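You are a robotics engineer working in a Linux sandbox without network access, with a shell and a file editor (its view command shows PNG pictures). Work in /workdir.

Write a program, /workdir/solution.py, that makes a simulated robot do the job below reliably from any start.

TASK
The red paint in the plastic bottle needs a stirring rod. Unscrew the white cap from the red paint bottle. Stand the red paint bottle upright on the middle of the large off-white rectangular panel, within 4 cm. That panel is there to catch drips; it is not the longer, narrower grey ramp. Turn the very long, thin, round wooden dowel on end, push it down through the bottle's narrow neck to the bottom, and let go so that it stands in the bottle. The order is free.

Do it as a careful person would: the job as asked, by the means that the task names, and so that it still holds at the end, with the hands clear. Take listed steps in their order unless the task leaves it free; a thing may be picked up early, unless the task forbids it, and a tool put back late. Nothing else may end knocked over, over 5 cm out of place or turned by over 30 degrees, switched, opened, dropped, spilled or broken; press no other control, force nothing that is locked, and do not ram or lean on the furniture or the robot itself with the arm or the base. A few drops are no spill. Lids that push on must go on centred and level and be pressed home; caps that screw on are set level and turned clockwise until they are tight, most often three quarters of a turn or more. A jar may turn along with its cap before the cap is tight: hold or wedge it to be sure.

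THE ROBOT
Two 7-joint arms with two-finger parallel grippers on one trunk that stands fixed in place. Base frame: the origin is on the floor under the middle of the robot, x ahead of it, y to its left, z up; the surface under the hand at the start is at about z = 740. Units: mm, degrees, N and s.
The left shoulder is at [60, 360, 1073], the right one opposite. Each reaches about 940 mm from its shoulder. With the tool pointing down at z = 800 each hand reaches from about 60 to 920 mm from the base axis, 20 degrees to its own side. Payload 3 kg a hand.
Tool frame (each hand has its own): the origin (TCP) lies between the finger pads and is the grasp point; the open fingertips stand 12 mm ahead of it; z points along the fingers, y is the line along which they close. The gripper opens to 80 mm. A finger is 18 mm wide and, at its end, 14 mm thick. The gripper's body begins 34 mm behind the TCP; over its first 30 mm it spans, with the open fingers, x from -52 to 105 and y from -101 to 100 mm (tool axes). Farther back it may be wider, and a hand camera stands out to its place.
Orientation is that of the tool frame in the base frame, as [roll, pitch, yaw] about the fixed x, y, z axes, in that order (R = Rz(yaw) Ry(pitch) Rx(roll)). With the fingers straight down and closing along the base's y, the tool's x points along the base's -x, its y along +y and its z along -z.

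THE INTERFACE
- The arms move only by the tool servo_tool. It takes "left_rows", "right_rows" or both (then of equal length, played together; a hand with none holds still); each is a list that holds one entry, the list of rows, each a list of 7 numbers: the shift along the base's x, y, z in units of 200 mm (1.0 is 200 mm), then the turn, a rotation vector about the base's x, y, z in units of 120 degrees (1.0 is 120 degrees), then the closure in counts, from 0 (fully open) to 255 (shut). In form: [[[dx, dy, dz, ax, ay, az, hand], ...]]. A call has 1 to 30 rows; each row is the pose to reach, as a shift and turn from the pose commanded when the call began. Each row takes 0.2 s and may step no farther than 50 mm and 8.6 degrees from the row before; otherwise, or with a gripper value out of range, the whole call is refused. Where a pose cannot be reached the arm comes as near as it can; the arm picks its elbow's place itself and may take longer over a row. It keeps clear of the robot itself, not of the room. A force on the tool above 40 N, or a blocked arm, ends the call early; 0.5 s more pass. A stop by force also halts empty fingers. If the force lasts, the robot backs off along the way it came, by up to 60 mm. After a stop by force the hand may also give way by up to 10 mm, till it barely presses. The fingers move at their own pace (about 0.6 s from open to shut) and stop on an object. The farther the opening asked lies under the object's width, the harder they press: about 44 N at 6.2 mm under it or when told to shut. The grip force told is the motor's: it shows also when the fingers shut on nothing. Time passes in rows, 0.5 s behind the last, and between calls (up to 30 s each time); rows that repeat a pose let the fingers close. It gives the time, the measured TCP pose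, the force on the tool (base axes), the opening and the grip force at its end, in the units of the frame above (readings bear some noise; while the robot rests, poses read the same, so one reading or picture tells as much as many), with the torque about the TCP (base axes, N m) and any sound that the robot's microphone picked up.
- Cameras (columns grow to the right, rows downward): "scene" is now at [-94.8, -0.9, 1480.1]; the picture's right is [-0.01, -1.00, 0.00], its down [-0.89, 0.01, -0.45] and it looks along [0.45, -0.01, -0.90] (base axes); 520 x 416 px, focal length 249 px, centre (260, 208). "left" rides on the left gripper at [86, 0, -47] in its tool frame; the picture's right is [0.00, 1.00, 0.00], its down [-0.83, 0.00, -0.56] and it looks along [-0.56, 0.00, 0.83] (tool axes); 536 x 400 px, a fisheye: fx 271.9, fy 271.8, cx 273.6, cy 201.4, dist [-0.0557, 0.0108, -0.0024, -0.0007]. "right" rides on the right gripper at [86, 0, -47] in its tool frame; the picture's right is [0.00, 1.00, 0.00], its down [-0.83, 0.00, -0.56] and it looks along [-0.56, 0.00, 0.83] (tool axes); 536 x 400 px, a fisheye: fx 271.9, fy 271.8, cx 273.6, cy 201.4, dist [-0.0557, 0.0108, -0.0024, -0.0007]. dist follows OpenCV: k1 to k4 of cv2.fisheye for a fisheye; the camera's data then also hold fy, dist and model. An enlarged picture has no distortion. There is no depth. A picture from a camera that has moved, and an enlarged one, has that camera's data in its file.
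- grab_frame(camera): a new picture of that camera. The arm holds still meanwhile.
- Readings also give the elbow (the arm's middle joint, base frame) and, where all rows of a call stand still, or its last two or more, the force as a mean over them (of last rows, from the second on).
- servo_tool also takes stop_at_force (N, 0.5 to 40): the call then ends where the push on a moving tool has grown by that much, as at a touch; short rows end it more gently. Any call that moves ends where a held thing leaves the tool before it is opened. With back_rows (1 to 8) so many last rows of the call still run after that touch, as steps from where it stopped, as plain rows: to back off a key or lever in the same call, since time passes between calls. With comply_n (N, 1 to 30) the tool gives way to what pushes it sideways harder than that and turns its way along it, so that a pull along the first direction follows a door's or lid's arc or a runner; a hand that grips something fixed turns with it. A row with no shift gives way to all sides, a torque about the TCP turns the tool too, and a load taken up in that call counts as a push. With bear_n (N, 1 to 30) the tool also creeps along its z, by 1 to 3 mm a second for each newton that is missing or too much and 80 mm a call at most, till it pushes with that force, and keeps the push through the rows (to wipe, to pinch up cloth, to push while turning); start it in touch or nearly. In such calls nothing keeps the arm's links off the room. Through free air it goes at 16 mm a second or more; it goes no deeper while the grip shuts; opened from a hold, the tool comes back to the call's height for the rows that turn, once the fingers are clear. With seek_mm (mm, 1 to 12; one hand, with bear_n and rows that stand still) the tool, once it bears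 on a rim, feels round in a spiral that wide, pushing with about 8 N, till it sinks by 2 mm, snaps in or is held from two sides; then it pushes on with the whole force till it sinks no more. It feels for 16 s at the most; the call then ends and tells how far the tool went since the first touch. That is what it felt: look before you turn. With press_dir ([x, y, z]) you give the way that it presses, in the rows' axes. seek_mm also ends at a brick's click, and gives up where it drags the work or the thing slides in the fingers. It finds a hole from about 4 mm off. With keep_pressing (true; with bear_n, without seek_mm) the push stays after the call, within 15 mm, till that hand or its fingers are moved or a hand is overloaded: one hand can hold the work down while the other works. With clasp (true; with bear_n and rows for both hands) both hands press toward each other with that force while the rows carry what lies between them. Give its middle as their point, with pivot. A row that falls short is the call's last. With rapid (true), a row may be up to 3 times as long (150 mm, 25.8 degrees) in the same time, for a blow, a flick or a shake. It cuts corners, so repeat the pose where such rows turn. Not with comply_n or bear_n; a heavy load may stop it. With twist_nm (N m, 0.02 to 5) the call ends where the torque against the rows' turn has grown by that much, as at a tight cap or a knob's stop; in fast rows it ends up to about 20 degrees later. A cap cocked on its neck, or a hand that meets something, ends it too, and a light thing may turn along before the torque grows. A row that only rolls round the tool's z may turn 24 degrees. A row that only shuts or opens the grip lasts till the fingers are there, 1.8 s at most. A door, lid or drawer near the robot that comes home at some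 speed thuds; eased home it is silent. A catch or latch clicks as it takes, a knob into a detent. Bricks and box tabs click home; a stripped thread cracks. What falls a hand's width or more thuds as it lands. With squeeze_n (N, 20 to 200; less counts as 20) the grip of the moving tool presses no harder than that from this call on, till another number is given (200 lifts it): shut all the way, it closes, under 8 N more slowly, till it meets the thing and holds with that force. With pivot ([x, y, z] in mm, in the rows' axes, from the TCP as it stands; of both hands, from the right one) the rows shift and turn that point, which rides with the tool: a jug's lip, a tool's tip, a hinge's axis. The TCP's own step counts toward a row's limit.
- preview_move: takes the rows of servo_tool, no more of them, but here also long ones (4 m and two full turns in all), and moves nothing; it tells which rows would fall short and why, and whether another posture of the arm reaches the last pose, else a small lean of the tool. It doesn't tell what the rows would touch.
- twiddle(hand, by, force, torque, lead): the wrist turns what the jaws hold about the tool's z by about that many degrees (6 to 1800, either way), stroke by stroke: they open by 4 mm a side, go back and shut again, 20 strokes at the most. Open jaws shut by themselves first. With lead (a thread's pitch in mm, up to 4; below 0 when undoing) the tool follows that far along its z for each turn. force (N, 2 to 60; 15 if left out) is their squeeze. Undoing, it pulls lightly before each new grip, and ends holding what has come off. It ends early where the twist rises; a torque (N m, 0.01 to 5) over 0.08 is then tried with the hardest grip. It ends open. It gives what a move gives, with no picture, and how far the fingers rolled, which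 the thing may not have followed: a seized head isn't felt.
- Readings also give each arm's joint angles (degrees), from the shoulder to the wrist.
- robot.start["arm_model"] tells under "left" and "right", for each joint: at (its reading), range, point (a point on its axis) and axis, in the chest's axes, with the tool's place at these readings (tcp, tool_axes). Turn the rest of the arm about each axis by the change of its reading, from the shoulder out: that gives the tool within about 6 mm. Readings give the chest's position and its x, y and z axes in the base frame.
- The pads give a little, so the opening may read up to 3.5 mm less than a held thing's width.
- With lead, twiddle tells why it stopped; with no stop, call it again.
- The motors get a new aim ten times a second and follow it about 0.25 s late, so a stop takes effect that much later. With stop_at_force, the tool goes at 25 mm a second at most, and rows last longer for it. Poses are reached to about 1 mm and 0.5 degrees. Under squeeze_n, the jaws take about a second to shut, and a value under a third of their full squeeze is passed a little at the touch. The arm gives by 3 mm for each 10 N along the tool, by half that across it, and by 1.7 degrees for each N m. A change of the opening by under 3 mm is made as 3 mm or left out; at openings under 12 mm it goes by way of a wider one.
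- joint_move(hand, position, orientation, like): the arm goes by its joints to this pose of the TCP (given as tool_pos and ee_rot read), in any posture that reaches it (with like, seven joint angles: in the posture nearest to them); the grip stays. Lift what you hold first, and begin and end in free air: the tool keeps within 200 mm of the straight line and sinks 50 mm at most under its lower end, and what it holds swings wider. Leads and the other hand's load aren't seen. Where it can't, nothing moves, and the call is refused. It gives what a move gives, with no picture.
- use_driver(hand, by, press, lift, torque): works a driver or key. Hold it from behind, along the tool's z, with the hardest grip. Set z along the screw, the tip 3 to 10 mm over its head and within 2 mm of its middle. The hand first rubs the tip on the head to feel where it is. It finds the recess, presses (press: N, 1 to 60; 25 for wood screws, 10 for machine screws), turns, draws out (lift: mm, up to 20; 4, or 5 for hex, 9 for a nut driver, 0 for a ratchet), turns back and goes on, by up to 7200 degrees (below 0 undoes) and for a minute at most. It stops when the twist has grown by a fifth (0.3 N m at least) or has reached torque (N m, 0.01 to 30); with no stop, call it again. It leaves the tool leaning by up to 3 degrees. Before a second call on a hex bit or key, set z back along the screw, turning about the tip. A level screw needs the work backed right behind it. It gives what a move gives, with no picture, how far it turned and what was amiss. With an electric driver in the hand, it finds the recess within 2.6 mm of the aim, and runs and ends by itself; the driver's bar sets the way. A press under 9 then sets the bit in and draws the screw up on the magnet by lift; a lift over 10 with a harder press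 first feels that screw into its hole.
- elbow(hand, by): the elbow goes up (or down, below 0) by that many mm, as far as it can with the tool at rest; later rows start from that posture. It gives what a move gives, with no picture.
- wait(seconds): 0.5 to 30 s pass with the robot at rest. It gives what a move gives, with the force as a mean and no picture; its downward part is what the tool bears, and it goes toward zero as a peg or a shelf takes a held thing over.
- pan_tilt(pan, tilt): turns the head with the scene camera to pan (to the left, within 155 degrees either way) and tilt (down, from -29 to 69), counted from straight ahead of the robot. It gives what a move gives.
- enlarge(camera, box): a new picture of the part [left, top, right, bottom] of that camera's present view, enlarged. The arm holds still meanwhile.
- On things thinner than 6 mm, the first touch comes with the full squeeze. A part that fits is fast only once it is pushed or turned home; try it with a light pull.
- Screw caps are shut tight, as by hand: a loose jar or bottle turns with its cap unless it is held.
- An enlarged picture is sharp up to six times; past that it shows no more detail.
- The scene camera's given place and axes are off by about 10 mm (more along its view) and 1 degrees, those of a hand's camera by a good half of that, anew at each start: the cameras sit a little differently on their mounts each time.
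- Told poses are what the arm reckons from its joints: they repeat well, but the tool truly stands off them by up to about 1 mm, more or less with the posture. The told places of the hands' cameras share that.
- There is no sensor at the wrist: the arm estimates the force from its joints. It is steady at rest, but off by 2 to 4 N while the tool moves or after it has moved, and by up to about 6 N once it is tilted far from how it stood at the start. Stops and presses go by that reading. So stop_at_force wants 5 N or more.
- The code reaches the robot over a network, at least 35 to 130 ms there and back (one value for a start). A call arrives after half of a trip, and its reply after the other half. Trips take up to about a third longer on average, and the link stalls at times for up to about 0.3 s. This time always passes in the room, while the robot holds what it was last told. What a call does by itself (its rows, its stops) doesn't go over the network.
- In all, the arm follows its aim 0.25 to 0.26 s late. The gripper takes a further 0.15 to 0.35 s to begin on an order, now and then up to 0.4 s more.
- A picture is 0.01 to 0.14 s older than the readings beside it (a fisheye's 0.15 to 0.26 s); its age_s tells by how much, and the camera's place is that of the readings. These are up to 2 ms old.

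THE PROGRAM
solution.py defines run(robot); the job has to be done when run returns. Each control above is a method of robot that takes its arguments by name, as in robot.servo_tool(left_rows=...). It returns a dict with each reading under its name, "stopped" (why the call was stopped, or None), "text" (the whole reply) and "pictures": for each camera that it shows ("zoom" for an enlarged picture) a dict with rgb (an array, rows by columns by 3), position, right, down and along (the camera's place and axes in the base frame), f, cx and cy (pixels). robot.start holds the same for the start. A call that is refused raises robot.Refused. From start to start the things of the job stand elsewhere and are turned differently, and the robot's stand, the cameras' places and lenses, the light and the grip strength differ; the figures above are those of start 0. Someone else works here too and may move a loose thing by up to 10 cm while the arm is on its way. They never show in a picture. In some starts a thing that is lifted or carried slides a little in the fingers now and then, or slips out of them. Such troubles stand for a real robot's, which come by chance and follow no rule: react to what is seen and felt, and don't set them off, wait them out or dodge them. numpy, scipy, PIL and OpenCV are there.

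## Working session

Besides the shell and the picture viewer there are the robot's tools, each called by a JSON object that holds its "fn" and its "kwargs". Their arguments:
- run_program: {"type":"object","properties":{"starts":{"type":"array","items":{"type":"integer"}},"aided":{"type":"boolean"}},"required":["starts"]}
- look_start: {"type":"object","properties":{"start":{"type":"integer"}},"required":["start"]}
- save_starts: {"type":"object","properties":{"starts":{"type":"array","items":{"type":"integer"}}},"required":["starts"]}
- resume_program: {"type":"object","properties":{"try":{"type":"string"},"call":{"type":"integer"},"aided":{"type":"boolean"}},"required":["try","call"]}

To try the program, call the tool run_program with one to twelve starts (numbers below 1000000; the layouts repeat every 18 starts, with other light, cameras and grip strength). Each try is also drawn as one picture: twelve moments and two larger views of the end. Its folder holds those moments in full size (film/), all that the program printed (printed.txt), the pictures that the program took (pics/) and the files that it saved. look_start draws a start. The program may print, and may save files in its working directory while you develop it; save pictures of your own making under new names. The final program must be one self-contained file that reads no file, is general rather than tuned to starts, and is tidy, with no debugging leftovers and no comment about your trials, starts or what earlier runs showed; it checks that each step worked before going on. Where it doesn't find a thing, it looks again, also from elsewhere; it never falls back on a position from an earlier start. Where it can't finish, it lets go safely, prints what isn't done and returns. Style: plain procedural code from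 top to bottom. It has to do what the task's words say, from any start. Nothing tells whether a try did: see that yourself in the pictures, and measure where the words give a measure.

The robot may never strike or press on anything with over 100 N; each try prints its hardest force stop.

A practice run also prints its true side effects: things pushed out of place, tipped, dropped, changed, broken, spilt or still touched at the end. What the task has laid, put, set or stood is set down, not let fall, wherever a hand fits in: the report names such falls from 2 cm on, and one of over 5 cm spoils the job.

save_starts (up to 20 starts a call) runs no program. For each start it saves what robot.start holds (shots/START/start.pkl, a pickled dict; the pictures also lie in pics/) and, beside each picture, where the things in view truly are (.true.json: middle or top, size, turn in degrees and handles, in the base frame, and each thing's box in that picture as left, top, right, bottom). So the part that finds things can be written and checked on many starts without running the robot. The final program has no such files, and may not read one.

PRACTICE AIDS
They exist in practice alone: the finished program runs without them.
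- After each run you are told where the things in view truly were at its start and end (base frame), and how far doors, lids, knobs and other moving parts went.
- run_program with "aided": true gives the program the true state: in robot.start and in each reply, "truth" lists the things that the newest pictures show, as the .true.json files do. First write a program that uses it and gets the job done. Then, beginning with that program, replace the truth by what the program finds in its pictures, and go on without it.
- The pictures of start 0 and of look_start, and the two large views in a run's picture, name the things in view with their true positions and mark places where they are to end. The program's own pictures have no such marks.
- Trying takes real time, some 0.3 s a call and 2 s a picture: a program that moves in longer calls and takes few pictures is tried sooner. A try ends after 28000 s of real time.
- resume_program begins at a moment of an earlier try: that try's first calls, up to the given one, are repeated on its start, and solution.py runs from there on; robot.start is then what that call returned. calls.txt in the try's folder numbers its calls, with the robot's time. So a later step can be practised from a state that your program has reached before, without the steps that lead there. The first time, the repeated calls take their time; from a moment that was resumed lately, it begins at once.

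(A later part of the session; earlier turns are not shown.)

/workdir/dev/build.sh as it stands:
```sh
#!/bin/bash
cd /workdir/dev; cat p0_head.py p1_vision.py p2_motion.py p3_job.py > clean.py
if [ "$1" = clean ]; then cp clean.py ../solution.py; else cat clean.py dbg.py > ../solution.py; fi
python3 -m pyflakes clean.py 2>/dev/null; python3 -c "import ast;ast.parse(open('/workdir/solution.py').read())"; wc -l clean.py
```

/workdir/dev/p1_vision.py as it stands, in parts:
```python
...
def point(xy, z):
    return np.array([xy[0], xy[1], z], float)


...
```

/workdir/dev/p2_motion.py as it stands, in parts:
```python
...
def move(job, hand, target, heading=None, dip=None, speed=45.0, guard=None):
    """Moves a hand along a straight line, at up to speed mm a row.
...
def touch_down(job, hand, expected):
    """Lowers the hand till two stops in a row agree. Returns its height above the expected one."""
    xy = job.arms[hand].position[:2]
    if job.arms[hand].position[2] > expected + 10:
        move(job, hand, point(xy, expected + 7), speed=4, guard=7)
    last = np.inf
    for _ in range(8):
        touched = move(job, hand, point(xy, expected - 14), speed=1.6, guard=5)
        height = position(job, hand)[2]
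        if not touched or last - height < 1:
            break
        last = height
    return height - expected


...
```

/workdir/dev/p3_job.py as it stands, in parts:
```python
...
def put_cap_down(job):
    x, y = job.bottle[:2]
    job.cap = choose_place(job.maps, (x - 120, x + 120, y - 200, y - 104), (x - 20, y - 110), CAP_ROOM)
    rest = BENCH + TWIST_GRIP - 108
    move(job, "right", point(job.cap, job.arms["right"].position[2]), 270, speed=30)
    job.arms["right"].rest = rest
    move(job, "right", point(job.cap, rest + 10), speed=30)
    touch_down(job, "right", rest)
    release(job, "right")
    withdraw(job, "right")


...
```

```bash
cd /workdir; cat dev/dbg.py dev/sum.py; ls runs | tail -20
```

```text
# ======== development logging (not part of the program) ========
import pickle as _pk, traceback as _tb, time as _time, inspect as _ins
np.set_printoptions(precision=1, suppress=True, linewidth=200)
_LOG = []; _TXT = []; _JOB = []
def _f(v):
    if isinstance(v, (tuple, list)): return '(' + ', '.join(_f(x) for x in v) + ')'
    if isinstance(v, (float, np.floating)): return '%.2f' % v
    if isinstance(v, dict): return '{}'
    if isinstance(v, SimpleNamespace): return ''
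    if isinstance(v, np.ndarray) and v.size > 8: return '[..]'
    return str(v)
def _say(*a): _TXT.append('%6.1f ' % (_JOB[0].reading['t'] if _JOB else 0) + ' '.join(map(str, a)))
def _wrap(name, args=True):
    fn = globals()[name]
    def w(*a, **k):
        try: r = fn(*a, **k)
        except Exception as e:
            _say(name, 'RAISED', e); raise
        _say(name, _f([x for x in a if not (name=='fit_bottle' and isinstance(x,list))]) if args else '', '->', _f(r), '<', _ins.stack()[1].function); return r
    globals()[name] = w
for _n in 'fit_bottle find_panel find_dowel find_hanging_dowel choose_place touch_down measure_camera choose_dowel_grip see_dowel measure_tip see_panel_from_head neck_shows dowel_stands'.split(): _wrap(_n, _n in ('fit_bottle', 'touch_down', 'measure_tip', 'see_dowel'))
_start_job = start_job
def start_job(robot):
    job = _start_job(robot); _JOB[:] = [job]; return job
_add = add_colours
def add_colours(pic):
    job = _JOB[0]; st = _ins.stack()
    _LOG.append(dict(tag=st[2].function + '<' + st[3].function, cam='', pic=dict(pic), st={k: v for k, v in job.reading.items() if k not in ('pictures', 'arm_model')}, bottle=job.bottle, truth=_R[0].truth))
    _say('PIC', len(_LOG) - 1, _LOG[-1]['tag'], _R[0].brief())
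    return _add(pic)
class _Spy:
    def __init__(s, robot): s.r = robot; s.start = robot.start; s.Refused = robot.Refused; s.truth = None
    def brief(s):
        return ' '.join('%s%s t%s' % (t['name'].split()[-1], t['centre'], t.get('tilt')) for t in s.truth or [] if t['name'] in ('red paint bottle', 'lid', 'wooden dowel', 'spare floor panel'))
    def __getattr__(s, n):
        def call(**k):
            r = getattr(s.r, n)(**k); s.truth = r.get('truth')
            if n == 'servo_tool':
                h = 'left' if 'left_rows' in k else 'right'
                extra = [l for l in r['text'].split('\n') if 'reach' in l]
                _TXT.append('%6.1f   %s %s F%s gap %s q %s %s %s' % (r['t'], h[0], r[h + '_tool_pos'], r[h + '_ft_force'], r[h + '_finger_gap'], ' '.join('%d' % v for v in r[h + '_joint angles']), (r['stopped'] or '')[:110], extra or ''))
                snd = [l for l in r['text'].split('\n') if 'sound' in l or 'heard' in l]
                if snd: _TXT.append('   SOUND %s' % snd)
            return r
        return call
_R = []
_run = run
_print = print
def print(*a):
    _say('PRINT', *a); _print('%.0f' % _JOB[0].reading['t'], *a)
def run(robot):
    _R[:] = [_Spy(robot)]
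    try: _run(_R[0])
    except Exception: _TXT.append(_tb.format_exc()); raise
    finally:
        _say('errors', [_f(a.camera_error) for a in _JOB[0].arms.values()])
        _pk.dump(_LOG, open('log.pkl', 'wb')); open('trace.txt', 'w').write('\n'.join(_TXT) + '\n')
import sys,glob,re,pickle,numpy as np
for d in sorted(sum([glob.glob(f'/workdir/runs/{a}*') for a in sys.argv[1:]],[]),key=lambda d:(d.split('/')[-1][:3],int(d.split('start')[-1]))):
    try: T=open(d+'/trace.txt').read().split('\n')
    except Exception: print(d,'no trace'); continue
    out=[]; prev={}
    for i,l in enumerate(T):
        t=l[:6].strip()
        if 'PRINT' in l and 'stands on the panel with' not in l: out.append(t+l.split('PRINT')[1])
        if 'SOUND' in l or 'Traceback' in l: out.append(l.strip()[:140])
        if "out of reach" in l: out.append(t+' REACH '+l.split('reach')[-1][-120:])
        if 'stopped' in l and 'as much as was asked' not in l and 'left the tool' not in l: out.append(l[:230])
        if 'fit_bottle' in l and '< carry' in l:
            m=re.findall(r'\[([^\]]*)\]',l); a,b=[np.array(x.split(),float) for x in m[:2]]
            if np.abs(a-b).max()>3.2: out.append(f'{t} SLID {np.round(b-a,1)} at {a}')
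        if 'measure_tip (' in l and '->' in l:
            m=re.findall(r'\[([^\]]*)\]',l)
            if len(m)>1:
                a,b=[np.array(x.split(),float) for x in m[:2]]
                if np.abs(a-b).max()>4.5: out.append(f'{t} TIP {np.round(b-a,1)}')
        if 'touch_down (' in l and '->' in l and abs(float(l.split('->')[1].split()[0]))>2.2: out.append(l.strip())
        if 'see_panel_from_head  -> None' in l: out.append(t+' head None')
    print(d.split('/')[-1],'|',' ; '.join(out))
004_start0
005_start0
006_start0
007_start0
008_start0
009_start0
010_start0
011_start0
012_start1
012_start13
012_start15
012_start4
013_start1
013_start4
014_start13
014_start14
014_start17
014_start7
014_start8
014_start9
```

```bash
cd /workdir; ls runs/014_start17; grep -n "40" runs/014_start17/trace.txt | grep -i "force\|stop" | head; echo; grep -n -i "touch_down\|stopped" runs/014_start17/trace.txt | cut -c1-260 | head -50
```

```text
calls.txt
film
film.png
log.pkl
pics
printed.txt
solution.py
trace.txt
93: 114.0   r [404.9, -63.3, 760.5] F[-0.7, -0.2, 0.6] gap 28.8 q 12 27 21 141 -37 15 -21 stopped in row 8 (right hand): the force on the tool changed by as much as was asked; the commanded pose now l 
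94: 115.1   r [405.2, -63.3, 760.5] F[-1.9, -0.3, 0.1] gap 28.8 q 12 27 21 141 -37 16 -21 stopped in row 2 (right hand): the force on the tool changed by as much as was asked; the commanded pose now l 
117: 139.2   r [423.1, -216.5, 752.6] F[-1.6, -1.2, -0.8] gap 30.5 q 0 23 13 151 -40 8 -7 stopped in row 8 (right hand): the force on the tool passed its limit at 40 N (the readings are from after the 
118: 140.2   r [423.2, -216.6, 752.5] F[-2.3, -1.4, 0.5] gap 30.5 q 0 23 12 151 -40 7 -7 stopped in row 3 (right hand): the force on the tool changed by as much as was asked; the commanded pose now l 
172: 201.5   l [401.7, 252.1, 805.6] F[1.9, 1.3, -3.1] gap 62.4 q -8 37 -7 140 76 94 1 stopped in row 8 (left hand): the force on the tool changed by as much as was asked; the commanded pose now li 
173: 202.6   l [401.6, 252.1, 805.6] F[2.2, 1.7, -0.8] gap 62.4 q -8 37 -7 140 76 94 1 stopped in row 3 (left hand): the force on the tool changed by as much as was asked; the commanded pose now li 

42:  36.3   r [482.2, 41.6, 861.5] F[-1.4, -0.8, -2.7] gap 28.6 q 18 26 25 119 -17 38 0 stopped in row 6 (right hand): the force on the tool changed by as much as was asked; the commanded pose now l 
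43:  37.5   r [482.2, 41.4, 861.4] F[-0.8, -0.5, -2.4] gap 28.6 q 18 26 25 120 -17 37 0 stopped in row 4 (right hand): the force on the tool changed by as much as was asked; the commanded pose now l 
44:  37.5 touch_down (, right, 860.71) -> 0.69 < set_down
93: 114.0   r [404.9, -63.3, 760.5] F[-0.7, -0.2, 0.6] gap 28.8 q 12 27 21 141 -37 15 -21 stopped in row 8 (right hand): the force on the tool changed by as much as was asked; the commanded pose now l 
94: 115.1   r [405.2, -63.3, 760.5] F[-1.9, -0.3, 0.1] gap 28.8 q 12 27 21 141 -37 16 -21 stopped in row 2 (right hand): the force on the tool changed by as much as was asked; the commanded pose now l 
95: 115.1 touch_down (, right, 761.00) -> -0.50 < put_cap_down
117: 139.2   r [423.1, -216.5, 752.6] F[-1.6, -1.2, -0.8] gap 30.5 q 0 23 13 151 -40 8 -7 stopped in row 8 (right hand): the force on the tool passed its limit at 40 N (the readings are from after the 
118: 140.2   r [423.2, -216.6, 752.5] F[-2.3, -1.4, 0.5] gap 30.5 q 0 23 12 151 -40 7 -7 stopped in row 3 (right hand): the force on the tool changed by as much as was asked; the commanded pose now l 
119: 140.2 touch_down (, right, 752.00) -> 0.50 < pick_dowel
142: 178.1   r [481.8, 32.3, 939.9] F[-0.3, -1.3, 0.6] gap 3.9 q -14 27 42 132 104 60 19 stopped in row 7 (right hand): the force on the tool changed by as much as was asked; the commanded pose now l 
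143: 179.2   r [481.9, 32.3, 939.9] F[-0.4, -1.6, -0.1] gap 3.9 q -14 27 42 132 104 60 19 stopped in row 3 (right hand): the force on the tool changed by as much as was asked; the commanded pose now l 
144: 179.2 touch_down (, right, 938.80) -> 1.10 < insert_dowel
172: 201.5   l [401.7, 252.1, 805.6] F[1.9, 1.3, -3.1] gap 62.4 q -8 37 -7 140 76 94 1 stopped in row 8 (left hand): the force on the tool changed by as much as was asked; the commanded pose now li 
173: 202.6   l [401.6, 252.1, 805.6] F[2.2, 1.7, -0.8] gap 62.4 q -8 37 -7 140 76 94 1 stopped in row 3 (left hand): the force on the tool changed by as much as was asked; the commanded pose now li 
174: 202.6 touch_down (, left, 807.28) -> -1.68 < set_down
```

```bash
cd /workdir; cat runs/014_start17/printed.txt; sed -n 60,125p runs/014_start13/trace.txt | cut -c1-230
```

```text
214 The open bottle stands on the panel with the dowel in it.
  58.0   r [493.0, 43.5, 914.9] F[0.2, -0.4, 1.8] gap 80.2 q 28 19 14 117 -7 43 82  
  58.0 PIC 14 measure_camera<w bottle[494.0, 41.0, 806.0] t0 panel[479.0, 492.0, 744.0] t0 dowel[500.0, -172.0, 742.0] t90 lid[494.0, 41.0, 862.0] t0
  58.0 fit_bottle ({}, [493.   43.9 740. ]) -> ([495.8  42.5 732.1], 0.93) < measure_camera
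  61.2   r [493.1, 43.7, 914.9] F[1.1, 0.4, 1.3] gap 80.2 q 22 20 21 117 -10 43 40  
  61.2 PIC 15 measure_camera<w bottle[494.0, 41.0, 806.0] t0 panel[479.0, 492.0, 744.0] t0 dowel[500.0, -172.0, 742.0] t90 lid[494.0, 41.0, 862.0] t0
  61.2 fit_bottle ({}, [493.   43.9 740. ]) -> ([493.4  42.2 731.1], 0.94) < measure_camera
  64.6   r [493.1, 43.5, 915.3] F[0.6, -0.4, 0.9] gap 80.2 q 16 21 27 117 -14 44 -2  
  64.6 PIC 16 measure_camera<w bottle[494.0, 41.0, 806.0] t0 panel[479.0, 492.0, 744.0] t0 dowel[500.0, -172.0, 742.0] t90 lid[494.0, 41.0, 862.0] t0
  64.6 fit_bottle ({}, [493.   43.9 740. ]) -> ([491.9  41.7 731. ], 0.94) < measure_camera
  64.6 measure_camera  -> [494.2  40.  740. ] < hover_over_cap
  70.0   l [493.5, 240.2, 1080.3] F[-0.1, -1.2, -0.1] gap 80.2 q -28 -20 29 138 48 68 67  
  73.0   l [494.2, 170.7, 900.2] F[2.3, 0.2, 3.9] gap 80.2 q -28 28 26 136 80 80 19  
  74.8   l [493.4, 110.0, 810.2] F[1.0, 1.0, 2.5] gap 80.2 q -21 45 26 128 84 72 10  
  74.8 PIC 17 see_bottle<take_by_body bottle[494.0, 41.0, 806.0] t0 panel[479.0, 492.0, 744.0] t0 dowel[500.0, -172.0, 742.0] t90 lid[494.0, 41.0, 862.0] t0
  74.8 fit_bottle ({}, [494.2  40.  740. ]) -> ([494.2  39.8 740. ], 0.93) < see_bottle
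  76.3   l [493.6, 89.9, 807.8] F[1.2, 2.5, 1.6] gap 80.2 q -19 46 27 128 86 70 10  
  78.3   l [493.4, 39.4, 808.1] F[1.7, 1.6, 3.5] gap 80.2 q -15 48 30 125 91 67 9  
  79.3   l [494.1, 39.9, 797.9] F[0.9, -0.5, 1.8] gap 80.2 q -15 49 29 124 91 67 8  
  81.0   l [494.2, 39.9, 798.0] F[0.6, -0.6, 1.4] gap 63.1 q -15 49 29 124 91 66 8  
  81.0 PIC 18 see_bottle<take_by_body bottle[494.0, 41.0, 806.0] t0 panel[479.0, 492.0, 744.0] t0 dowel[500.0, -172.0, 742.0] t90 lid[494.0, 41.0, 862.0] t0
  81.0 fit_bottle ({}, [494.2  39.8 740. ]) -> ([493.7  40.3 740. ], 0.93) < see_bottle
  81.0 PIC 19 neck_shows<w bottle[494.0, 41.0, 806.0] t0 panel[479.0, 492.0, 744.0] t0 dowel[500.0, -172.0, 742.0] t90 lid[494.0, 41.0, 862.0] t0
  81.0 fit_bottle ({}, [493.7  40.3 740. ]) -> ([493.3  38.8 736.2], 0.11) < neck_shows
  81.0 neck_shows  -> False < remove_cap
  83.0   r [494.0, 40.1, 915.2] F[0.9, 1.5, -0.7] gap 80.2 q 16 21 27 117 -13 44 -2  
  84.2   r [494.0, 40.1, 915.2] F[0.8, 1.5, -0.6] gap 60.0 q 16 21 27 117 -13 44 -2  
  86.2   r [493.9, 39.8, 868.9] F[-0.4, 0.1, 1.6] gap 60.0 q 17 26 25 118 -17 39 0  
  87.4   r [493.5, 40.1, 869.1] F[-2.8, -0.3, 1.0] gap 28.9 q 17 26 25 118 -17 39 0  
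  91.0   r [493.8, 40.4, 870.0] F[0.6, -0.4, 1.5] gap 28.9 q 6 29 37 117 -26 41 -64  
  92.2   r [493.7, 39.8, 871.6] F[0.4, 1.0, -8.1] gap 28.9 q 6 29 37 117 -26 41 -64  
  93.2   r [493.9, 40.4, 870.0] F[-1.0, 1.3, -0.5] gap 28.9 q 6 29 37 117 -26 41 -64  
  94.3   r [493.5, 40.2, 870.1] F[-0.7, 0.1, 0.6] gap 41.8 q 6 29 37 117 -26 41 -64  
  97.9   r [493.7, 39.6, 869.9] F[-0.6, -0.7, 0.2] gap 41.8 q 18 25 24 118 -16 39 -1  
  99.6   r [493.5, 40.4, 870.1] F[-1.4, -0.9, 2.1] gap 28.9 q 18 25 24 118 -16 39 0  
 103.2   r [494.0, 40.4, 870.8] F[-1.2, 1.0, 0.2] gap 28.9 q 6 29 36 117 -26 41 -65  
 104.4   r [493.8, 39.6, 872.2] F[-0.2, 2.1, -8.9] gap 28.9 q 6 28 36 117 -25 41 -65  
 105.4   r [493.9, 40.6, 871.0] F[-0.5, 0.6, -0.6] gap 28.9 q 7 29 36 117 -26 41 -64  
 106.4   r [494.0, 40.5, 871.1] F[0.0, 0.8, -0.2] gap 41.8 q 7 29 36 117 -26 41 -65  
 110.0   r [493.6, 40.1, 870.5] F[-1.8, -1.9, 0.3] gap 41.8 q 19 25 23 118 -16 39 -1  
 111.5   r [493.4, 40.2, 870.6] F[-4.0, -0.5, 0.6] gap 28.9 q 19 25 23 118 -16 39 -1  
 115.1   r [493.8, 40.5, 871.4] F[-0.3, 0.0, 1.4] gap 28.9 q 7 28 35 117 -25 40 -64  
 116.3   r [493.8, 39.7, 873.3] F[-0.1, 1.3, -8.8] gap 28.9 q 7 28 36 118 -25 40 -65  
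 117.3   r [493.9, 40.5, 871.2] F[-1.2, 0.3, -0.9] gap 28.9 q 7 28 35 117 -25 40 -65  
 118.5   r [493.9, 40.5, 871.3] F[-1.1, -0.2, 0.7] gap 41.8 q 7 28 35 117 -25 40 -65  
 122.0   r [493.5, 40.0, 871.3] F[-0.1, 1.3, 0.7] gap 41.8 q 19 25 23 118 -15 38 -2  
 123.9   r [493.0, 40.2, 871.6] F[-2.5, 1.5, 0.8] gap 28.9 q 19 25 23 118 -15 39 -1  
 127.5   r [493.8, 39.8, 872.3] F[-0.4, 1.3, 0.4] gap 28.9 q 6 28 36 117 -25 41 -65  
 128.7   r [493.6, 39.9, 877.0] F[-1.5, 0.6, 0.1] gap 28.9 q 6 28 37 117 -25 41 -65  
 130.7   r [493.8, 40.2, 910.7] F[-0.5, 0.4, 0.4] gap 28.9 q 4 24 39 117 -22 45 -67  
 130.7 choose_place  -> [463.7 -64.7] < put_cap_down
 132.9   r [463.8, -65.2, 910.1] F[0.5, 1.4, 0.7] gap 28.9 q -2 8 37 137 -8 36 -48  
 135.1   r [464.2, -65.2, 770.7] F[-1.8, -0.9, 1.5] gap 28.9 q 9 29 22 133 -30 21 -31  
 136.5   r [464.3, -65.3, 768.8] F[-2.0, 0.2, 1.6] gap 28.9 q 9 29 22 133 -30 21 -31 stopped in row 4 (right hand): the force on the tool changed by as much as was asked; the commanded pose now l 
 137.7   r [464.6, -64.9, 768.8] F[0.7, 0.4, 3.0] gap 28.9 q 10 29 21 133 -31 21 -31 stopped in row 3 (right hand): the force on the tool changed by as much as was asked; the commanded pose now l 
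 137.7 touch_down (, right, 761.00) -> 7.80 < put_cap_down
 139.2   r [463.5, -65.2, 769.0] F[0.0, 1.6, 1.6] gap 33.8 q 10 29 21 133 -31 21 -31  
 140.2   r [463.5, -65.2, 769.0] F[-0.2, 1.7, 1.5] gap 52.8 q 10 29 21 133 -31 21 -31  
 142.4   r [463.3, -65.4, 914.8] F[-1.2, 0.9, 0.9] gap 52.8 q -2 7 38 137 -7 37 -48  
 142.4 PIC 20 neck_shows<w bottle[493.0, 41.0, 807.0] t0 panel[479.0, 492.0, 744.0] t0 dowel[500.0, -172.0, 742.0] t90 lid[464.0, -64.0, 754.0] t0
 142.4 fit_bottle ({}, [493.7  40.3 740. ]) -> ([492.7  42.  740. ], 0.89) < neck_shows
 142.4 neck_shows  -> True < remove_cap
 144.2   r [463.3, -65.3, 915.2] F[-0.6, 0.4, 0.1] gap 79.8 q -2 7 38 137 -7 37 -48  
 146.0   r [463.3, -64.7, 1059.8] F[0.3, 1.5, -0.6] gap 79.8 q -2 -9 37 128 6 58 -58  
 150.4   r [451.0, -168.9, 1165.3] F[-1.5, 0.1, 0.2] gap 79.8 q -17 -29 36 127 17 76 10  
 150.4 PIC 21 search<pick_dowel bottle[493.0, 41.0, 807.0] t0 panel[479.0, 492.0, 744.0] t0 dowel[500.0, -172.0, 742.0] t90 lid[464.0, -64.0, 754.0] t0
 150.4 find_dowel  -> ([ 424.6 -293.3], [567.9 -48.4]) < search
```

```bash
cd /workdir; sed -n 96,150p runs/014_start17/trace.txt | cut -c1-260
```

```text
 116.2   r [405.2, -63.2, 760.5] F[-1.7, -0.3, 0.2] gap 33.9 q 12 27 21 141 -37 16 -21  
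 117.2   r [405.2, -63.2, 760.5] F[-1.9, -0.3, 0.1] gap 52.9 q 12 27 21 141 -37 16 -21  
 119.5   r [405.1, -63.2, 915.1] F[-2.8, -0.7, -1.2] gap 52.9 q -4 0 44 145 0 35 -49  
 119.5 PIC 15 neck_shows<w bottle[482.0, 41.0, 807.0] t0 panel[410.0, 251.0, 744.0] t0 dowel[450.0, -172.0, 742.0] t90 lid[405.0, -63.0, 754.0] t0
 119.5 fit_bottle ({}, [480.6  41.7 740. ]) -> ([479.6  37.2 738.2], 0.87) < neck_shows
 119.5 neck_shows  -> True < remove_cap
 121.3   r [405.2, -63.2, 914.9] F[-2.9, -0.7, -1.1] gap 79.8 q -4 0 44 145 0 35 -49  
 123.1   r [404.7, -63.0, 1060.1] F[-1.1, 0.3, -1.6] gap 79.8 q 0 -19 38 136 13 59 -59  
 127.4   r [407.1, -183.3, 1165.0] F[-0.9, 1.3, -2.2] gap 79.8 q -18 -39 35 133 22 80 6  
 127.4 PIC 16 search<pick_dowel bottle[482.0, 41.0, 807.0] t0 panel[410.0, 251.0, 744.0] t0 dowel[450.0, -172.0, 742.0] t90 lid[405.0, -63.0, 754.0] t0
 127.4 find_dowel  -> ([ 374.4 -295.2], [520.  -50.8]) < search
 127.4 choose_dowel_grip  -> ([ 421.6 -216. ], 239.23, 50.00) < pick_dowel
 128.9   r [407.2, -183.2, 1164.9] F[-1.0, 1.3, -2.4] gap 30.5 q -18 -39 35 133 21 80 6  
 132.1   r [421.9, -215.9, 1020.2] F[-1.7, 0.4, -1.4] gap 30.5 q -8 -27 29 151 16 54 -50  
 133.6   r [421.6, -215.1, 880.1] F[-1.4, -0.7, -0.6] gap 30.5 q -12 -5 36 157 6 27 -42  
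 133.6 PIC 17 see_dowel<w bottle[482.0, 41.0, 807.0] t0 panel[410.0, 251.0, 744.0] t0 dowel[450.0, -172.0, 742.0] t90 lid[405.0, -63.0, 754.0] t0
 133.6 see_dowel (, [ 421.6 -216. ], 239.23, 50.00, 25) -> ([ 423.3 -216.6], 239.15) < pick_dowel
 136.0   r [423.5, -216.4, 766.2] F[-0.2, -0.7, -0.1] gap 30.5 q -3 20 16 152 -37 9 -10  
 136.0 PIC 18 see_dowel<w bottle[482.0, 41.0, 807.0] t0 panel[410.0, 251.0, 744.0] t0 dowel[450.0, -172.0, 742.0] t90 lid[405.0, -63.0, 754.0] t0
 136.0 see_dowel (, [ 423.3 -216.6], 239.15, 50.00, 8) -> ([ 423.1 -216.5], 239.14) < pick_dowel
 137.2   r [423.2, -216.4, 760.9] F[-0.3, 0.4, -0.2] gap 30.5 q -2 21 15 152 -38 9 -8  
 139.2   r [423.1, -216.5, 752.6] F[-1.6, -1.2, -0.8] gap 30.5 q 0 23 13 151 -40 8 -7 stopped in row 8 (right hand): the force on the tool passed its limit at 40 N (the readings are from after the 
 140.2   r [423.2, -216.6, 752.5] F[-2.3, -1.4, 0.5] gap 30.5 q 0 23 12 151 -40 7 -7 stopped in row 3 (right hand): the force on the tool changed by as much as was asked; the commanded pose now l 
 140.2 touch_down (, right, 752.00) -> 0.50 < pick_dowel
 140.2 PIC 19 see_dowel<w bottle[482.0, 41.0, 807.0] t0 panel[410.0, 251.0, 744.0] t0 dowel[450.0, -172.0, 742.0] t90 lid[405.0, -63.0, 754.0] t0
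 140.2 see_dowel (, [ 423.1 -216.5], 239.14, 50.00, 7) -> ([ 423.1 -216.2], 239.17) < pick_dowel
 141.9   r [423.1, -216.6, 752.5] F[-1.6, -0.9, -0.8] gap 3.9 q 0 23 11 151 -41 7 -6  
 141.9 PIC 20 insert_dowel<attempt bottle[482.0, 41.0, 807.0] t0 panel[410.0, 251.0, 744.0] t0 dowel[450.0, -172.0, 743.0] t90 lid[405.0, -63.0, 754.0] t0
 143.8   r [423.5, -216.5, 779.8] F[0.0, -0.8, -1.2] gap 3.9 q -6 17 20 154 -34 10 -12  
 145.9   r [423.1, -216.0, 930.4] F[0.6, -0.6, -1.6] gap 3.9 q -14 -16 38 156 17 37 -49  
 149.7   r [451.8, -139.6, 954.8] F[-1.5, -0.4, -0.5] gap 3.9 q -27 -7 55 141 14 49 32  
 153.5   r [480.5, -63.4, 979.8] F[-0.2, -1.3, -1.0] gap 3.9 q -27 -2 60 136 24 38 104  
 157.2   r [480.8, -72.8, 1078.7] F[-1.6, -1.4, -2.1] gap 3.9 q -25 -3 37 143 100 83 39  
 159.0   r [415.0, -23.3, 1045.6] F[-1.0, -1.1, -1.4] gap 3.9 q -19 -7 41 151 110 81 33  
 159.0 PIC 21 measure_tip<w bottle[482.0, 41.0, 807.0] t0 panel[410.0, 251.0, 744.0] t0 dowel[415.0, -10.0, 991.0] t3 lid[405.0, -63.0, 754.0] t0
 159.0 find_hanging_dowel  -> (234.41, -0.28) < measure_tip
 160.9   r [480.9, -72.8, 1078.3] F[-0.4, -2.3, -2.0] gap 3.9 q -23 -3 35 143 100 83 39  
 162.6   r [543.3, -25.5, 1045.6] F[-1.0, -3.0, -1.2] gap 3.9 q -22 15 40 129 97 71 36  
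 162.6 PIC 22 measure_tip<w bottle[482.0, 41.0, 807.0] t0 panel[410.0, 251.0, 744.0] t0 dowel[544.0, -12.0, 991.0] t3 lid[405.0, -63.0, 754.0] t0
 162.6 find_hanging_dowel  -> (301.98, -0.29) < measure_tip
 164.5   r [480.6, -73.4, 1078.0] F[1.8, -1.3, -1.3] gap 3.9 q -27 -3 39 143 100 84 39  
 164.5 measure_tip (, {}, [   0.     9.5 -190.5]) -> [  -1.2   20.9 -194.4] < insert_dowel
 165.5   r [481.4, -72.8, 1083.0] F[0.4, -1.5, -0.8] gap 3.9 q -26 -6 39 143 99 82 41  
 167.8   r [481.4, 32.1, 1082.8] F[-0.9, -1.0, -0.6] gap 3.9 q -18 1 46 135 107 67 40  
 172.0   r [481.6, 32.5, 1014.6] F[-1.5, -1.8, -1.1] gap 3.9 q -18 14 46 135 106 63 29  
 176.2   r [481.8, 32.3, 945.8] F[0.1, -1.6, 0.0] gap 3.9 q -15 26 42 132 104 60 20  
 178.1   r [481.8, 32.3, 939.9] F[-0.3, -1.3, 0.6] gap 3.9 q -14 27 42 132 104 60 19 stopped in row 7 (right hand): the force on the tool changed by as much as was asked; the commanded pose now l 
 179.2   r [481.9, 32.3, 939.9] F[-0.4, -1.6, -0.1] gap 3.9 q -14 27 42 132 104 60 19 stopped in row 3 (right hand): the force on the tool changed by as much as was asked; the commanded pose now l 
 179.2 touch_down (, right, 938.80) -> 1.10 < insert_dowel
 180.5   r [481.9, 32.3, 939.9] F[-0.2, -1.5, -1.0] gap 9.5 q -14 27 42 132 104 60 19  
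 181.7   r [481.9, 32.3, 939.9] F[-0.1, -1.5, -0.9] gap 27.4 q -14 27 42 132 104 60 19  
 183.2   r [481.3, -22.9, 950.1] F[0.5, -1.1, -0.4] gap 27.4 q -20 21 40 137 99 67 22  
 185.4   r [482.0, -53.4, 1089.6] F[-1.5, -0.4, -0.4] gap 27.4 q -20 -16 42 136 73 59 69  
 185.4 PIC 23 dowel_stands<w bottle[482.0, 41.0, 806.0] t0 panel[410.0, 251.0, 744.0] t0 dowel[481.0, 48.0, 884.0] t3 lid[405.0, -63.0, 754.0] t0
 185.4 find_hanging_dowel  -> (269.05, -0.26) < dowel_stands
```

```bash
cd /workdir/dev; python3 - <<'E'
import re
s=open('p2_motion.py').read()
s=s.replace("""        move(job, hand, point(xy, expected + 7), speed=4, guard=7)
    last = np.inf
    for _ in range(8):
        touched = move(job, hand, point(xy, expected - 14), speed=1.6, guard=5)""","""        move(job, hand, point(xy, expected + 7), speed=3, guard=7)
    last = np.inf
    for _ in range(8):
        touched = move(job, hand, point(xy, expected - 14), speed=0.9, guard=5)""")
open('p2_motion.py','w').write(s)
s=open('p3_job.py').read()
s=s.replace("""point(job.cap, rest + 10), speed=30)""","""point(job.cap, rest + 22), speed=30)""")
open('p3_job.py','w').write(s)
E
./build.sh
```

```text
966 clean.py
```

{"fn": "run_program", "kwargs": {"starts": [0,2,3,5,6,10,11,12,15,16], "aided": true}}

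```text
start 0: the program ran to its end; ended at 227 s after 138 calls; force stops 0; side effects: none; picture: runs/015_start0/film.png
truly, at the start (base frame, mm): red paint bottle middle [396.0, 56.0, 806.0], turned -92.0 degrees; spare floor panel middle [472.0, 371.0, 744.0], turned -19.0 degrees; wooden dowel middle [450.0, -222.0, 742.0], turned -30.0 degrees; lid middle [396.0, 56.0, 862.0], turned -92.0 degrees; spare wheel middle [670.0, -245.0, 751.0], turned -90.0 degrees; model skip middle [680.0, 5.0, 763.0], turned 0.0 degrees; model timber middle [735.0, -138.0, 747.0], turned -85.0 degrees; model timber middle [750.0, -160.0, 747.0], turned -86.0 degrees
truly, at the end (base frame, mm): red paint bottle middle [479.0, 372.0, 814.0], turned -88.0 degrees; spare floor panel middle [472.0, 371.0, 744.0], turned -19.0 degrees; wooden dowel middle [486.0, 372.0, 892.0], turned -177.0 degrees; lid middle [458.0, -71.0, 754.0], turned 151.0 degrees; model skip middle [680.0, 5.0, 763.0], turned 0.0 degrees; spare wheel middle [670.0, -245.0, 751.0], turned -90.0 degrees; model timber middle [735.0, -138.0, 747.0], turned -85.0 degrees; model timber middle [760.0, -75.0, 747.0], turned -104.0 degrees
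truly, parts that move: near cab door turns from 0 (shut) to 80 (open) degrees: 0 at the start, 0 to 0 on the way, 0 at the end; far cab door turns from 0 (shut) to 80 (open) degrees: 0 at the start, 0 to 0 on the way, 0 at the end; truck front wheels turns from 0 (shut) to 360 (open) degrees: -0 at the start, -0 to -0 on the way, -0 at the end
226 The open bottle stands on the panel with the dowel in it.

start 2: the program ran to its end; ended at 394 s after 215 calls; force stops 0; side effects: none; picture: runs/015_start2/film.png
truly, at the start (base frame, mm): red paint bottle middle [481.0, 37.0, 806.0], turned -3.0 degrees; spare floor panel middle [492.0, 364.0, 744.0], turned -66.0 degrees; wooden dowel middle [450.0, -222.0, 742.0], turned -30.0 degrees; lid middle [481.0, 37.0, 862.0], turned -3.0 degrees; paint brush middle [764.0, 291.0, 745.0], turned 5.0 degrees; paint stirrer middle [791.0, 334.0, 744.0], turned -10.0 degrees; spare wheel middle [670.0, -245.0, 751.0], turned -90.0 degrees; mixing cup middle [870.0, 430.0, 770.0], turned -90.0 degrees
truly, at the end (base frame, mm): red paint bottle middle [498.0, 361.0, 814.0], turned -3.0 degrees; spare floor panel middle [492.0, 364.0, 744.0], turned -66.0 degrees; wooden dowel middle [492.0, 360.0, 892.0], turned -179.0 degrees; lid middle [458.0, -73.0, 754.0], turned -120.0 degrees; model skip middle [680.0, 5.0, 763.0], turned 0.0 degrees; spare wheel middle [670.0, -245.0, 751.0], turned -90.0 degrees; model timber middle [735.0, -138.0, 747.0], turned -85.0 degrees; model timber middle [760.0, -75.0, 747.0], turned -104.0 degrees; model timber middle [750.0, -160.0, 747.0], turned -86.0 degrees
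truly, parts that move: near cab door turns from 0 (shut) to 80 (open) degrees: 0 at the start, 0 to 0 on the way, 0 at the end; far cab door turns from 0 (shut) to 80 (open) degrees: 0 at the start, 0 to 0 on the way, 0 at the end; truck front wheels turns from 0 (shut) to 360 (open) degrees: -0 at the start, -0 to -0 on the way, -0 at the end
164 Setback: the dowel did not reach the bottle's bottom.
259 Setback: the dowel did not reach the bottle's bottom.
394 The open bottle stands on the panel with the dowel in it.

start 3: the program ran to its end; ended at 227 s after 138 calls; force stops 0; side effects: none; picture: runs/015_start3/film.png
truly, at the start (base frame, mm): red paint bottle middle [401.0, 151.0, 806.0], turned 122.0 degrees; spare floor panel middle [465.0, 431.0, 744.0], turned -24.0 degrees; wooden dowel middle [450.0, -172.0, 742.0], turned -30.0 degrees; lid middle [401.0, 151.0, 862.0], turned 121.0 degrees; model skip middle [680.0, 55.0, 763.0], turned 0.0 degrees; model timber middle [735.0, -88.0, 747.0], turned -85.0 degrees; model timber middle [760.0, -25.0, 747.0], turned -104.0 degrees; spare wheel middle [670.0, -195.0, 751.0], turned -90.0 degrees; model timber middle [750.0, -110.0, 747.0], turned -86.0 degrees; cup of nuts middle [805.0, 65.0, 770.0], turned -90.0 degrees
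truly, at the end (base frame, mm): red paint bottle middle [464.0, 422.0, 814.0], turned 122.0 degrees; spare floor panel middle [465.0, 431.0, 744.0], turned -24.0 degrees; wooden dowel middle [459.0, 426.0, 892.0], turned 178.0 degrees; lid middle [450.0, -64.0, 754.0], turned 6.0 degrees; model skip middle [680.0, 55.0, 763.0], turned 0.0 degrees; spare wheel middle [670.0, -195.0, 751.0], turned -90.0 degrees; model timber middle [735.0, -88.0, 747.0], turned -85.0 degrees; model timber middle [750.0, -110.0, 747.0], turned -86.0 degrees; model timber middle [760.0, -25.0, 747.0], turned -104.0 degrees
truly, parts that move: near cab door turns from 0 (shut) to 80 (open) degrees: 0 at the start, 0 to 0 on the way, 0 at the end; far cab door turns from 0 (shut) to 80 (open) degrees: 0 at the start, 0 to 0 on the way, 0 at the end; truck front wheels turns from 0 (shut) to 360 (open) degrees: -0 at the start, -0 to -0 on the way, -0 at the end
226 The open bottle stands on the panel with the dowel in it.

start 5: the program ran to its end; ended at 219 s after 134 calls; force stops 0; side effects: none; picture: runs/015_start5/film.png
truly, at the start (base frame, mm): red paint bottle middle [412.0, 50.0, 806.0], turned 3.0 degrees; spare floor panel middle [476.0, 311.0, 744.0], turned 21.0 degrees; wooden dowel middle [450.0, -222.0, 742.0], turned -30.0 degrees; lid middle [412.0, 50.0, 862.0], turned 3.0 degrees
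truly, at the end (base frame, mm): red paint bottle middle [480.0, 312.0, 814.0], turned 3.0 degrees; spare floor panel middle [476.0, 311.0, 744.0], turned 21.0 degrees; wooden dowel middle [482.0, 318.0, 892.0], turned 177.0 degrees; lid middle [459.0, -71.0, 754.0], turned -113.0 degrees; model skip middle [680.0, 5.0, 763.0], turned 0.0 degrees; spare wheel middle [670.0, -245.0, 751.0], turned -90.0 degrees; model timber middle [735.0, -138.0, 747.0], turned -85.0 degrees; model timber middle [760.0, -75.0, 747.0], turned -104.0 degrees; model timber middle [750.0, -160.0, 747.0], turned -86.0 degrees
truly, parts that move: near cab door turns from 0 (shut) to 80 (open) degrees: 0 at the start, 0 to 0 on the way, 0 at the end; far cab door turns from 0 (shut) to 80 (open) degrees: 0 at the start, 0 to 0 on the way, 0 at the end; truck front wheels turns from 0 (shut) to 360 (open) degrees: -0 at the start, -0 to -0 on the way, -0 at the end
219 The open bottle stands on the panel with the dowel in it.

start 6: the program ran to its end; ended at 228 s after 140 calls; force stops 0; side effects: none; picture: runs/015_start6/film.png
truly, at the start (base frame, mm): red paint bottle middle [568.0, 34.0, 806.0], turned -50.0 degrees; spare floor panel middle [455.0, 440.0, 744.0], turned 146.0 degrees; wooden dowel middle [450.0, -272.0, 742.0], turned -30.0 degrees; lid middle [568.0, 34.0, 862.0], turned -50.0 degrees; paint brush middle [764.0, 241.0, 745.0], turned 5.0 degrees; paint stirrer middle [791.0, 284.0, 744.0], turned -10.0 degrees; yellow duster middle [773.0, 106.0, 740.0], its own corners [[673.0, 210.0, 741.0], [667.0, 12.0, 741.0], [866.0, 6.0, 742.0], [872.0, 203.0, 741.0]], 100% lying open
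truly, at the end (base frame, mm): red paint bottle middle [455.0, 436.0, 814.0], turned -49.0 degrees; spare floor panel middle [455.0, 440.0, 744.0], turned 146.0 degrees; wooden dowel middle [461.0, 437.0, 892.0], turned 179.0 degrees; lid middle [460.0, -71.0, 754.0], turned -164.0 degrees; model skip middle [680.0, -45.0, 763.0], turned 0.0 degrees; model timber middle [735.0, -188.0, 747.0], turned -85.0 degrees; model timber middle [760.0, -125.0, 747.0], turned -104.0 degrees
truly, parts that move: near cab door turns from 0 (shut) to 80 (open) degrees: 0 at the start, 0 to 0 on the way, 0 at the end; far cab door turns from 0 (shut) to 80 (open) degrees: 0 at the start, 0 to 0 on the way, 0 at the end; truck front wheels turns from 0 (shut) to 360 (open) degrees: -0 at the start, -0 to -0 on the way, -0 at the end
228 The open bottle stands on the panel with the dowel in it.

start 10: the program ran to its end; ended at 230 s after 136 calls; force stops 0; side effects: none; picture: runs/015_start10/film.png
truly, at the start (base frame, mm): red paint bottle middle [534.0, 103.0, 806.0], turned 145.0 degrees; spare floor panel middle [465.0, 285.0, 744.0], turned -127.0 degrees; wooden dowel middle [450.0, -222.0, 742.0], turned -30.0 degrees; lid middle [534.0, 103.0, 862.0], turned 145.0 degrees; model skip middle [680.0, 5.0, 763.0], turned 0.0 degrees; spare wheel middle [670.0, -245.0, 751.0], turned -90.0 degrees; model timber middle [735.0, -138.0, 747.0], turned -85.0 degrees; model timber middle [760.0, -75.0, 747.0], turned -104.0 degrees; model timber middle [750.0, -160.0, 747.0], turned -86.0 degrees
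truly, at the end (base frame, mm): red paint bottle middle [464.0, 277.0, 814.0], turned 145.0 degrees; spare floor panel middle [465.0, 285.0, 744.0], turned -127.0 degrees; wooden dowel middle [463.0, 283.0, 892.0], turned -178.0 degrees; lid middle [460.0, -70.0, 754.0], turned 30.0 degrees; model skip middle [680.0, 5.0, 763.0], turned 0.0 degrees; spare wheel middle [670.0, -245.0, 751.0], turned -90.0 degrees; model timber middle [735.0, -138.0, 747.0], turned -85.0 degrees; model timber middle [760.0, -75.0, 747.0], turned -104.0 degrees
truly, parts that move: near cab door turns from 0 (shut) to 80 (open) degrees: 0 at the start, 0 to 0 on the way, 0 at the end; far cab door turns from 0 (shut) to 80 (open) degrees: 0 at the start, 0 to 0 on the way, 0 at the end; truck front wheels turns from 0 (shut) to 360 (open) degrees: -0 at the start, -0 to -0 on the way, -0 at the end
230 The open bottle stands on the panel with the dowel in it.

start 11: the program ran to its end; ended at 234 s after 140 calls; force stops 0; side effects: none; picture: runs/015_start11/film.png
truly, at the start (base frame, mm): red paint bottle middle [578.0, 136.0, 806.0], turned 126.0 degrees; spare floor panel middle [509.0, 434.0, 744.0], turned 58.0 degrees; wooden dowel middle [500.0, -222.0, 742.0], turned -30.0 degrees; lid middle [578.0, 136.0, 862.0], turned 126.0 degrees; spare wheel middle [720.0, -245.0, 751.0], turned -90.0 degrees; model skip middle [730.0, 5.0, 763.0], turned 0.0 degrees
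truly, at the end (base frame, mm): red paint bottle middle [504.0, 424.0, 814.0], turned 128.0 degrees; spare floor panel middle [509.0, 434.0, 744.0], turned 58.0 degrees; wooden dowel middle [502.0, 430.0, 892.0], turned -177.0 degrees; lid middle [470.0, -72.0, 754.0], turned 11.0 degrees; model skip middle [730.0, 5.0, 763.0], turned 0.0 degrees
truly, parts that move: near cab door turns from 0 (shut) to 80 (open) degrees: 0 at the start, 0 to 0 on the way, 0 at the end; far cab door turns from 0 (shut) to 80 (open) degrees: 0 at the start, 0 to 0 on the way, 0 at the end; truck front wheels turns from 0 (shut) to 360 (open) degrees: -0 at the start, -0 to -0 on the way, -0 at the end
234 The open bottle stands on the panel with the dowel in it.

start 12: the program ran to its end; ended at 234 s after 138 calls; force stops 0; side effects: none; picture: runs/015_start12/film.png
truly, at the start (base frame, mm): red paint bottle middle [547.0, 92.0, 806.0], turned -95.0 degrees; spare floor panel middle [531.0, 474.0, 744.0], turned -3.0 degrees; wooden dowel middle [500.0, -272.0, 742.0], turned -30.0 degrees; lid middle [547.0, 92.0, 862.0], turned -95.0 degrees; model skip middle [730.0, -45.0, 763.0], turned 0.0 degrees; model timber middle [785.0, -188.0, 747.0], turned -85.0 degrees; spare wheel middle [720.0, -295.0, 751.0], turned -90.0 degrees; model timber middle [810.0, -125.0, 747.0], turned -104.0 degrees; model timber middle [800.0, -210.0, 747.0], turned -86.0 degrees; cup of nuts middle [855.0, -35.0, 770.0], turned -90.0 degrees; paint brush middle [814.0, 241.0, 745.0], turned 5.0 degrees
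truly, at the end (base frame, mm): red paint bottle middle [540.0, 473.0, 814.0], turned -96.0 degrees; spare floor panel middle [531.0, 474.0, 744.0], turned -3.0 degrees; wooden dowel middle [533.0, 473.0, 892.0], turned 179.0 degrees; lid middle [479.0, -69.0, 754.0], turned 149.0 degrees; model skip middle [730.0, -45.0, 763.0], turned 0.0 degrees
truly, parts that move: near cab door turns from 0 (shut) to 80 (open) degrees: 0 at the start, 0 to 0 on the way, 0 at the end; far cab door turns from 0 (shut) to 80 (open) degrees: 0 at the start, 0 to 0 on the way, 0 at the end; truck front wheels turns from 0 (shut) to 360 (open) degrees: -0 at the start, -0 to -0 on the way, -0 at the end; drill switch turns from 0 (shut) to 24 (open) degrees: -0 at the start, -0 to -0 on the way, -0 at the end
234 The open bottle stands on the panel with the dowel in it.

start 15: the program ran to its end; ended at 267 s after 179 calls; force stops 0; side effects: none; picture: runs/015_start15/film.png
truly, at the start (base frame, mm): red paint bottle middle [630.0, -131.0, 806.0], turned 89.0 degrees; spare floor panel middle [464.0, 434.0, 744.0], turned -109.0 degrees; wooden dowel middle [500.0, -272.0, 742.0], turned -30.0 degrees; far cab door middle [599.0, -595.0, 899.0], turned to 0.0 degrees (shut 0.0, open 80.0); lid middle [630.0, -131.0, 862.0], turned 89.0 degrees; near cab door middle [425.0, -595.0, 899.0], turned to 0.0 degrees (shut 0.0, open 80.0); model truck middle [512.0, -807.0, 885.0], turned -90.0 degrees; spare wheel middle [720.0, -295.0, 751.0], turned -90.0 degrees; green battery middle [730.0, -400.0, 750.0], turned -86.0 degrees; truck front wheels middle [512.0, -615.0, 783.0], turned to -0.0 degrees (shut 0.0, open 360.0); model pallet middle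 [825.0, -305.0, 745.0], turned -99.0 degrees
truly, at the end (base frame, mm): red paint bottle middle [495.0, 38.0, 806.0], turned 88.0 degrees; spare floor panel middle [464.0, 434.0, 744.0], turned -109.0 degrees; wooden dowel middle [496.0, 32.0, 884.0], turned -179.0 degrees; near cab door middle [425.0, -595.0, 899.0], turned to 0.0 degrees (shut 0.0, open 80.0); lid middle [475.0, -71.0, 754.0], turned -28.0 degrees; far cab door middle [599.0, -595.0, 899.0], turned to 0.0 degrees (shut 0.0, open 80.0); model skip middle [730.0, -45.0, 763.0], turned 0.0 degrees
truly, parts that move: far cab door turns from 0 (shut) to 80 (open) degrees: 0 at the start, 0 to 0 on the way, 0 at the end; near cab door turns from 0 (shut) to 80 (open) degrees: 0 at the start, 0 to 0 on the way, 0 at the end; truck front wheels turns from 0 (shut) to 360 (open) degrees: -0 at the start, -0 to -0 on the way, -0 at the end
193 Setback: the dowel does not stand in the bottle.
211 Setback: the dowel is not to be seen.
223 Setback: the dowel is not to be seen.
235 Setback: the dowel is not to be seen.
246 Setback: the dowel is not to be seen.
258 Setback: the dowel is not to be seen.
267 Stopped, as the dowel is not to be seen. Not done: standing the dowel in the bottle, standing the bottle on the panel.

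start 16: the program ran to its end; ended at 239 s after 149 calls; force stops 0; side effects: none; picture: runs/015_start16/film.png
truly, at the start (base frame, mm): red paint bottle middle [441.0, 38.0, 806.0], turned 60.0 degrees; spare floor panel middle [475.0, 386.0, 744.0], turned -82.0 degrees; wooden dowel middle [450.0, -222.0, 742.0], turned -30.0 degrees; spare wheel middle [670.0, -245.0, 751.0], turned -90.0 degrees; lid middle [441.0, 38.0, 862.0], turned 60.0 degrees; model timber middle [735.0, -138.0, 747.0], turned -85.0 degrees; model timber middle [750.0, -160.0, 747.0], turned -86.0 degrees; model skip middle [680.0, 5.0, 763.0], turned 0.0 degrees; model timber middle [760.0, -75.0, 747.0], turned -104.0 degrees; model pallet middle [775.0, -255.0, 745.0], turned -99.0 degrees; green battery middle [680.0, -350.0, 750.0], turned -86.0 degrees; cup of nuts middle [805.0, 15.0, 770.0], turned -90.0 degrees; blue model drum middle [895.0, -150.0, 771.0], turned -90.0 degrees; blue model drum middle [908.0, -108.0, 771.0], turned -20.0 degrees
truly, at the end (base frame, mm): red paint bottle middle [473.0, 398.0, 814.0], turned 59.0 degrees; spare floor panel middle [475.0, 386.0, 744.0], turned -82.0 degrees; wooden dowel middle [474.0, 404.0, 892.0], turned 176.0 degrees; lid middle [452.0, -70.0, 754.0], turned -56.0 degrees; model skip middle [680.0, 5.0, 763.0], turned 0.0 degrees; spare wheel middle [670.0, -245.0, 751.0], turned -90.0 degrees; model timber middle [735.0, -138.0, 747.0], turned -85.0 degrees; model timber middle [760.0, -75.0, 747.0], turned -104.0 degrees
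truly, parts that move: near cab door turns from 0 (shut) to 80 (open) degrees: 0 at the start, 0 to 0 on the way, 0 at the end; far cab door turns from 0 (shut) to 80 (open) degrees: 0 at the start, 0 to 0 on the way, 0 at the end; truck front wheels turns from 0 (shut) to 360 (open) degrees: -0 at the start, -0 to -0 on the way, -0 at the end
133 Setback: the dowel is not where it was.
239 The open bottle stands on the panel with the dowel in it.
```

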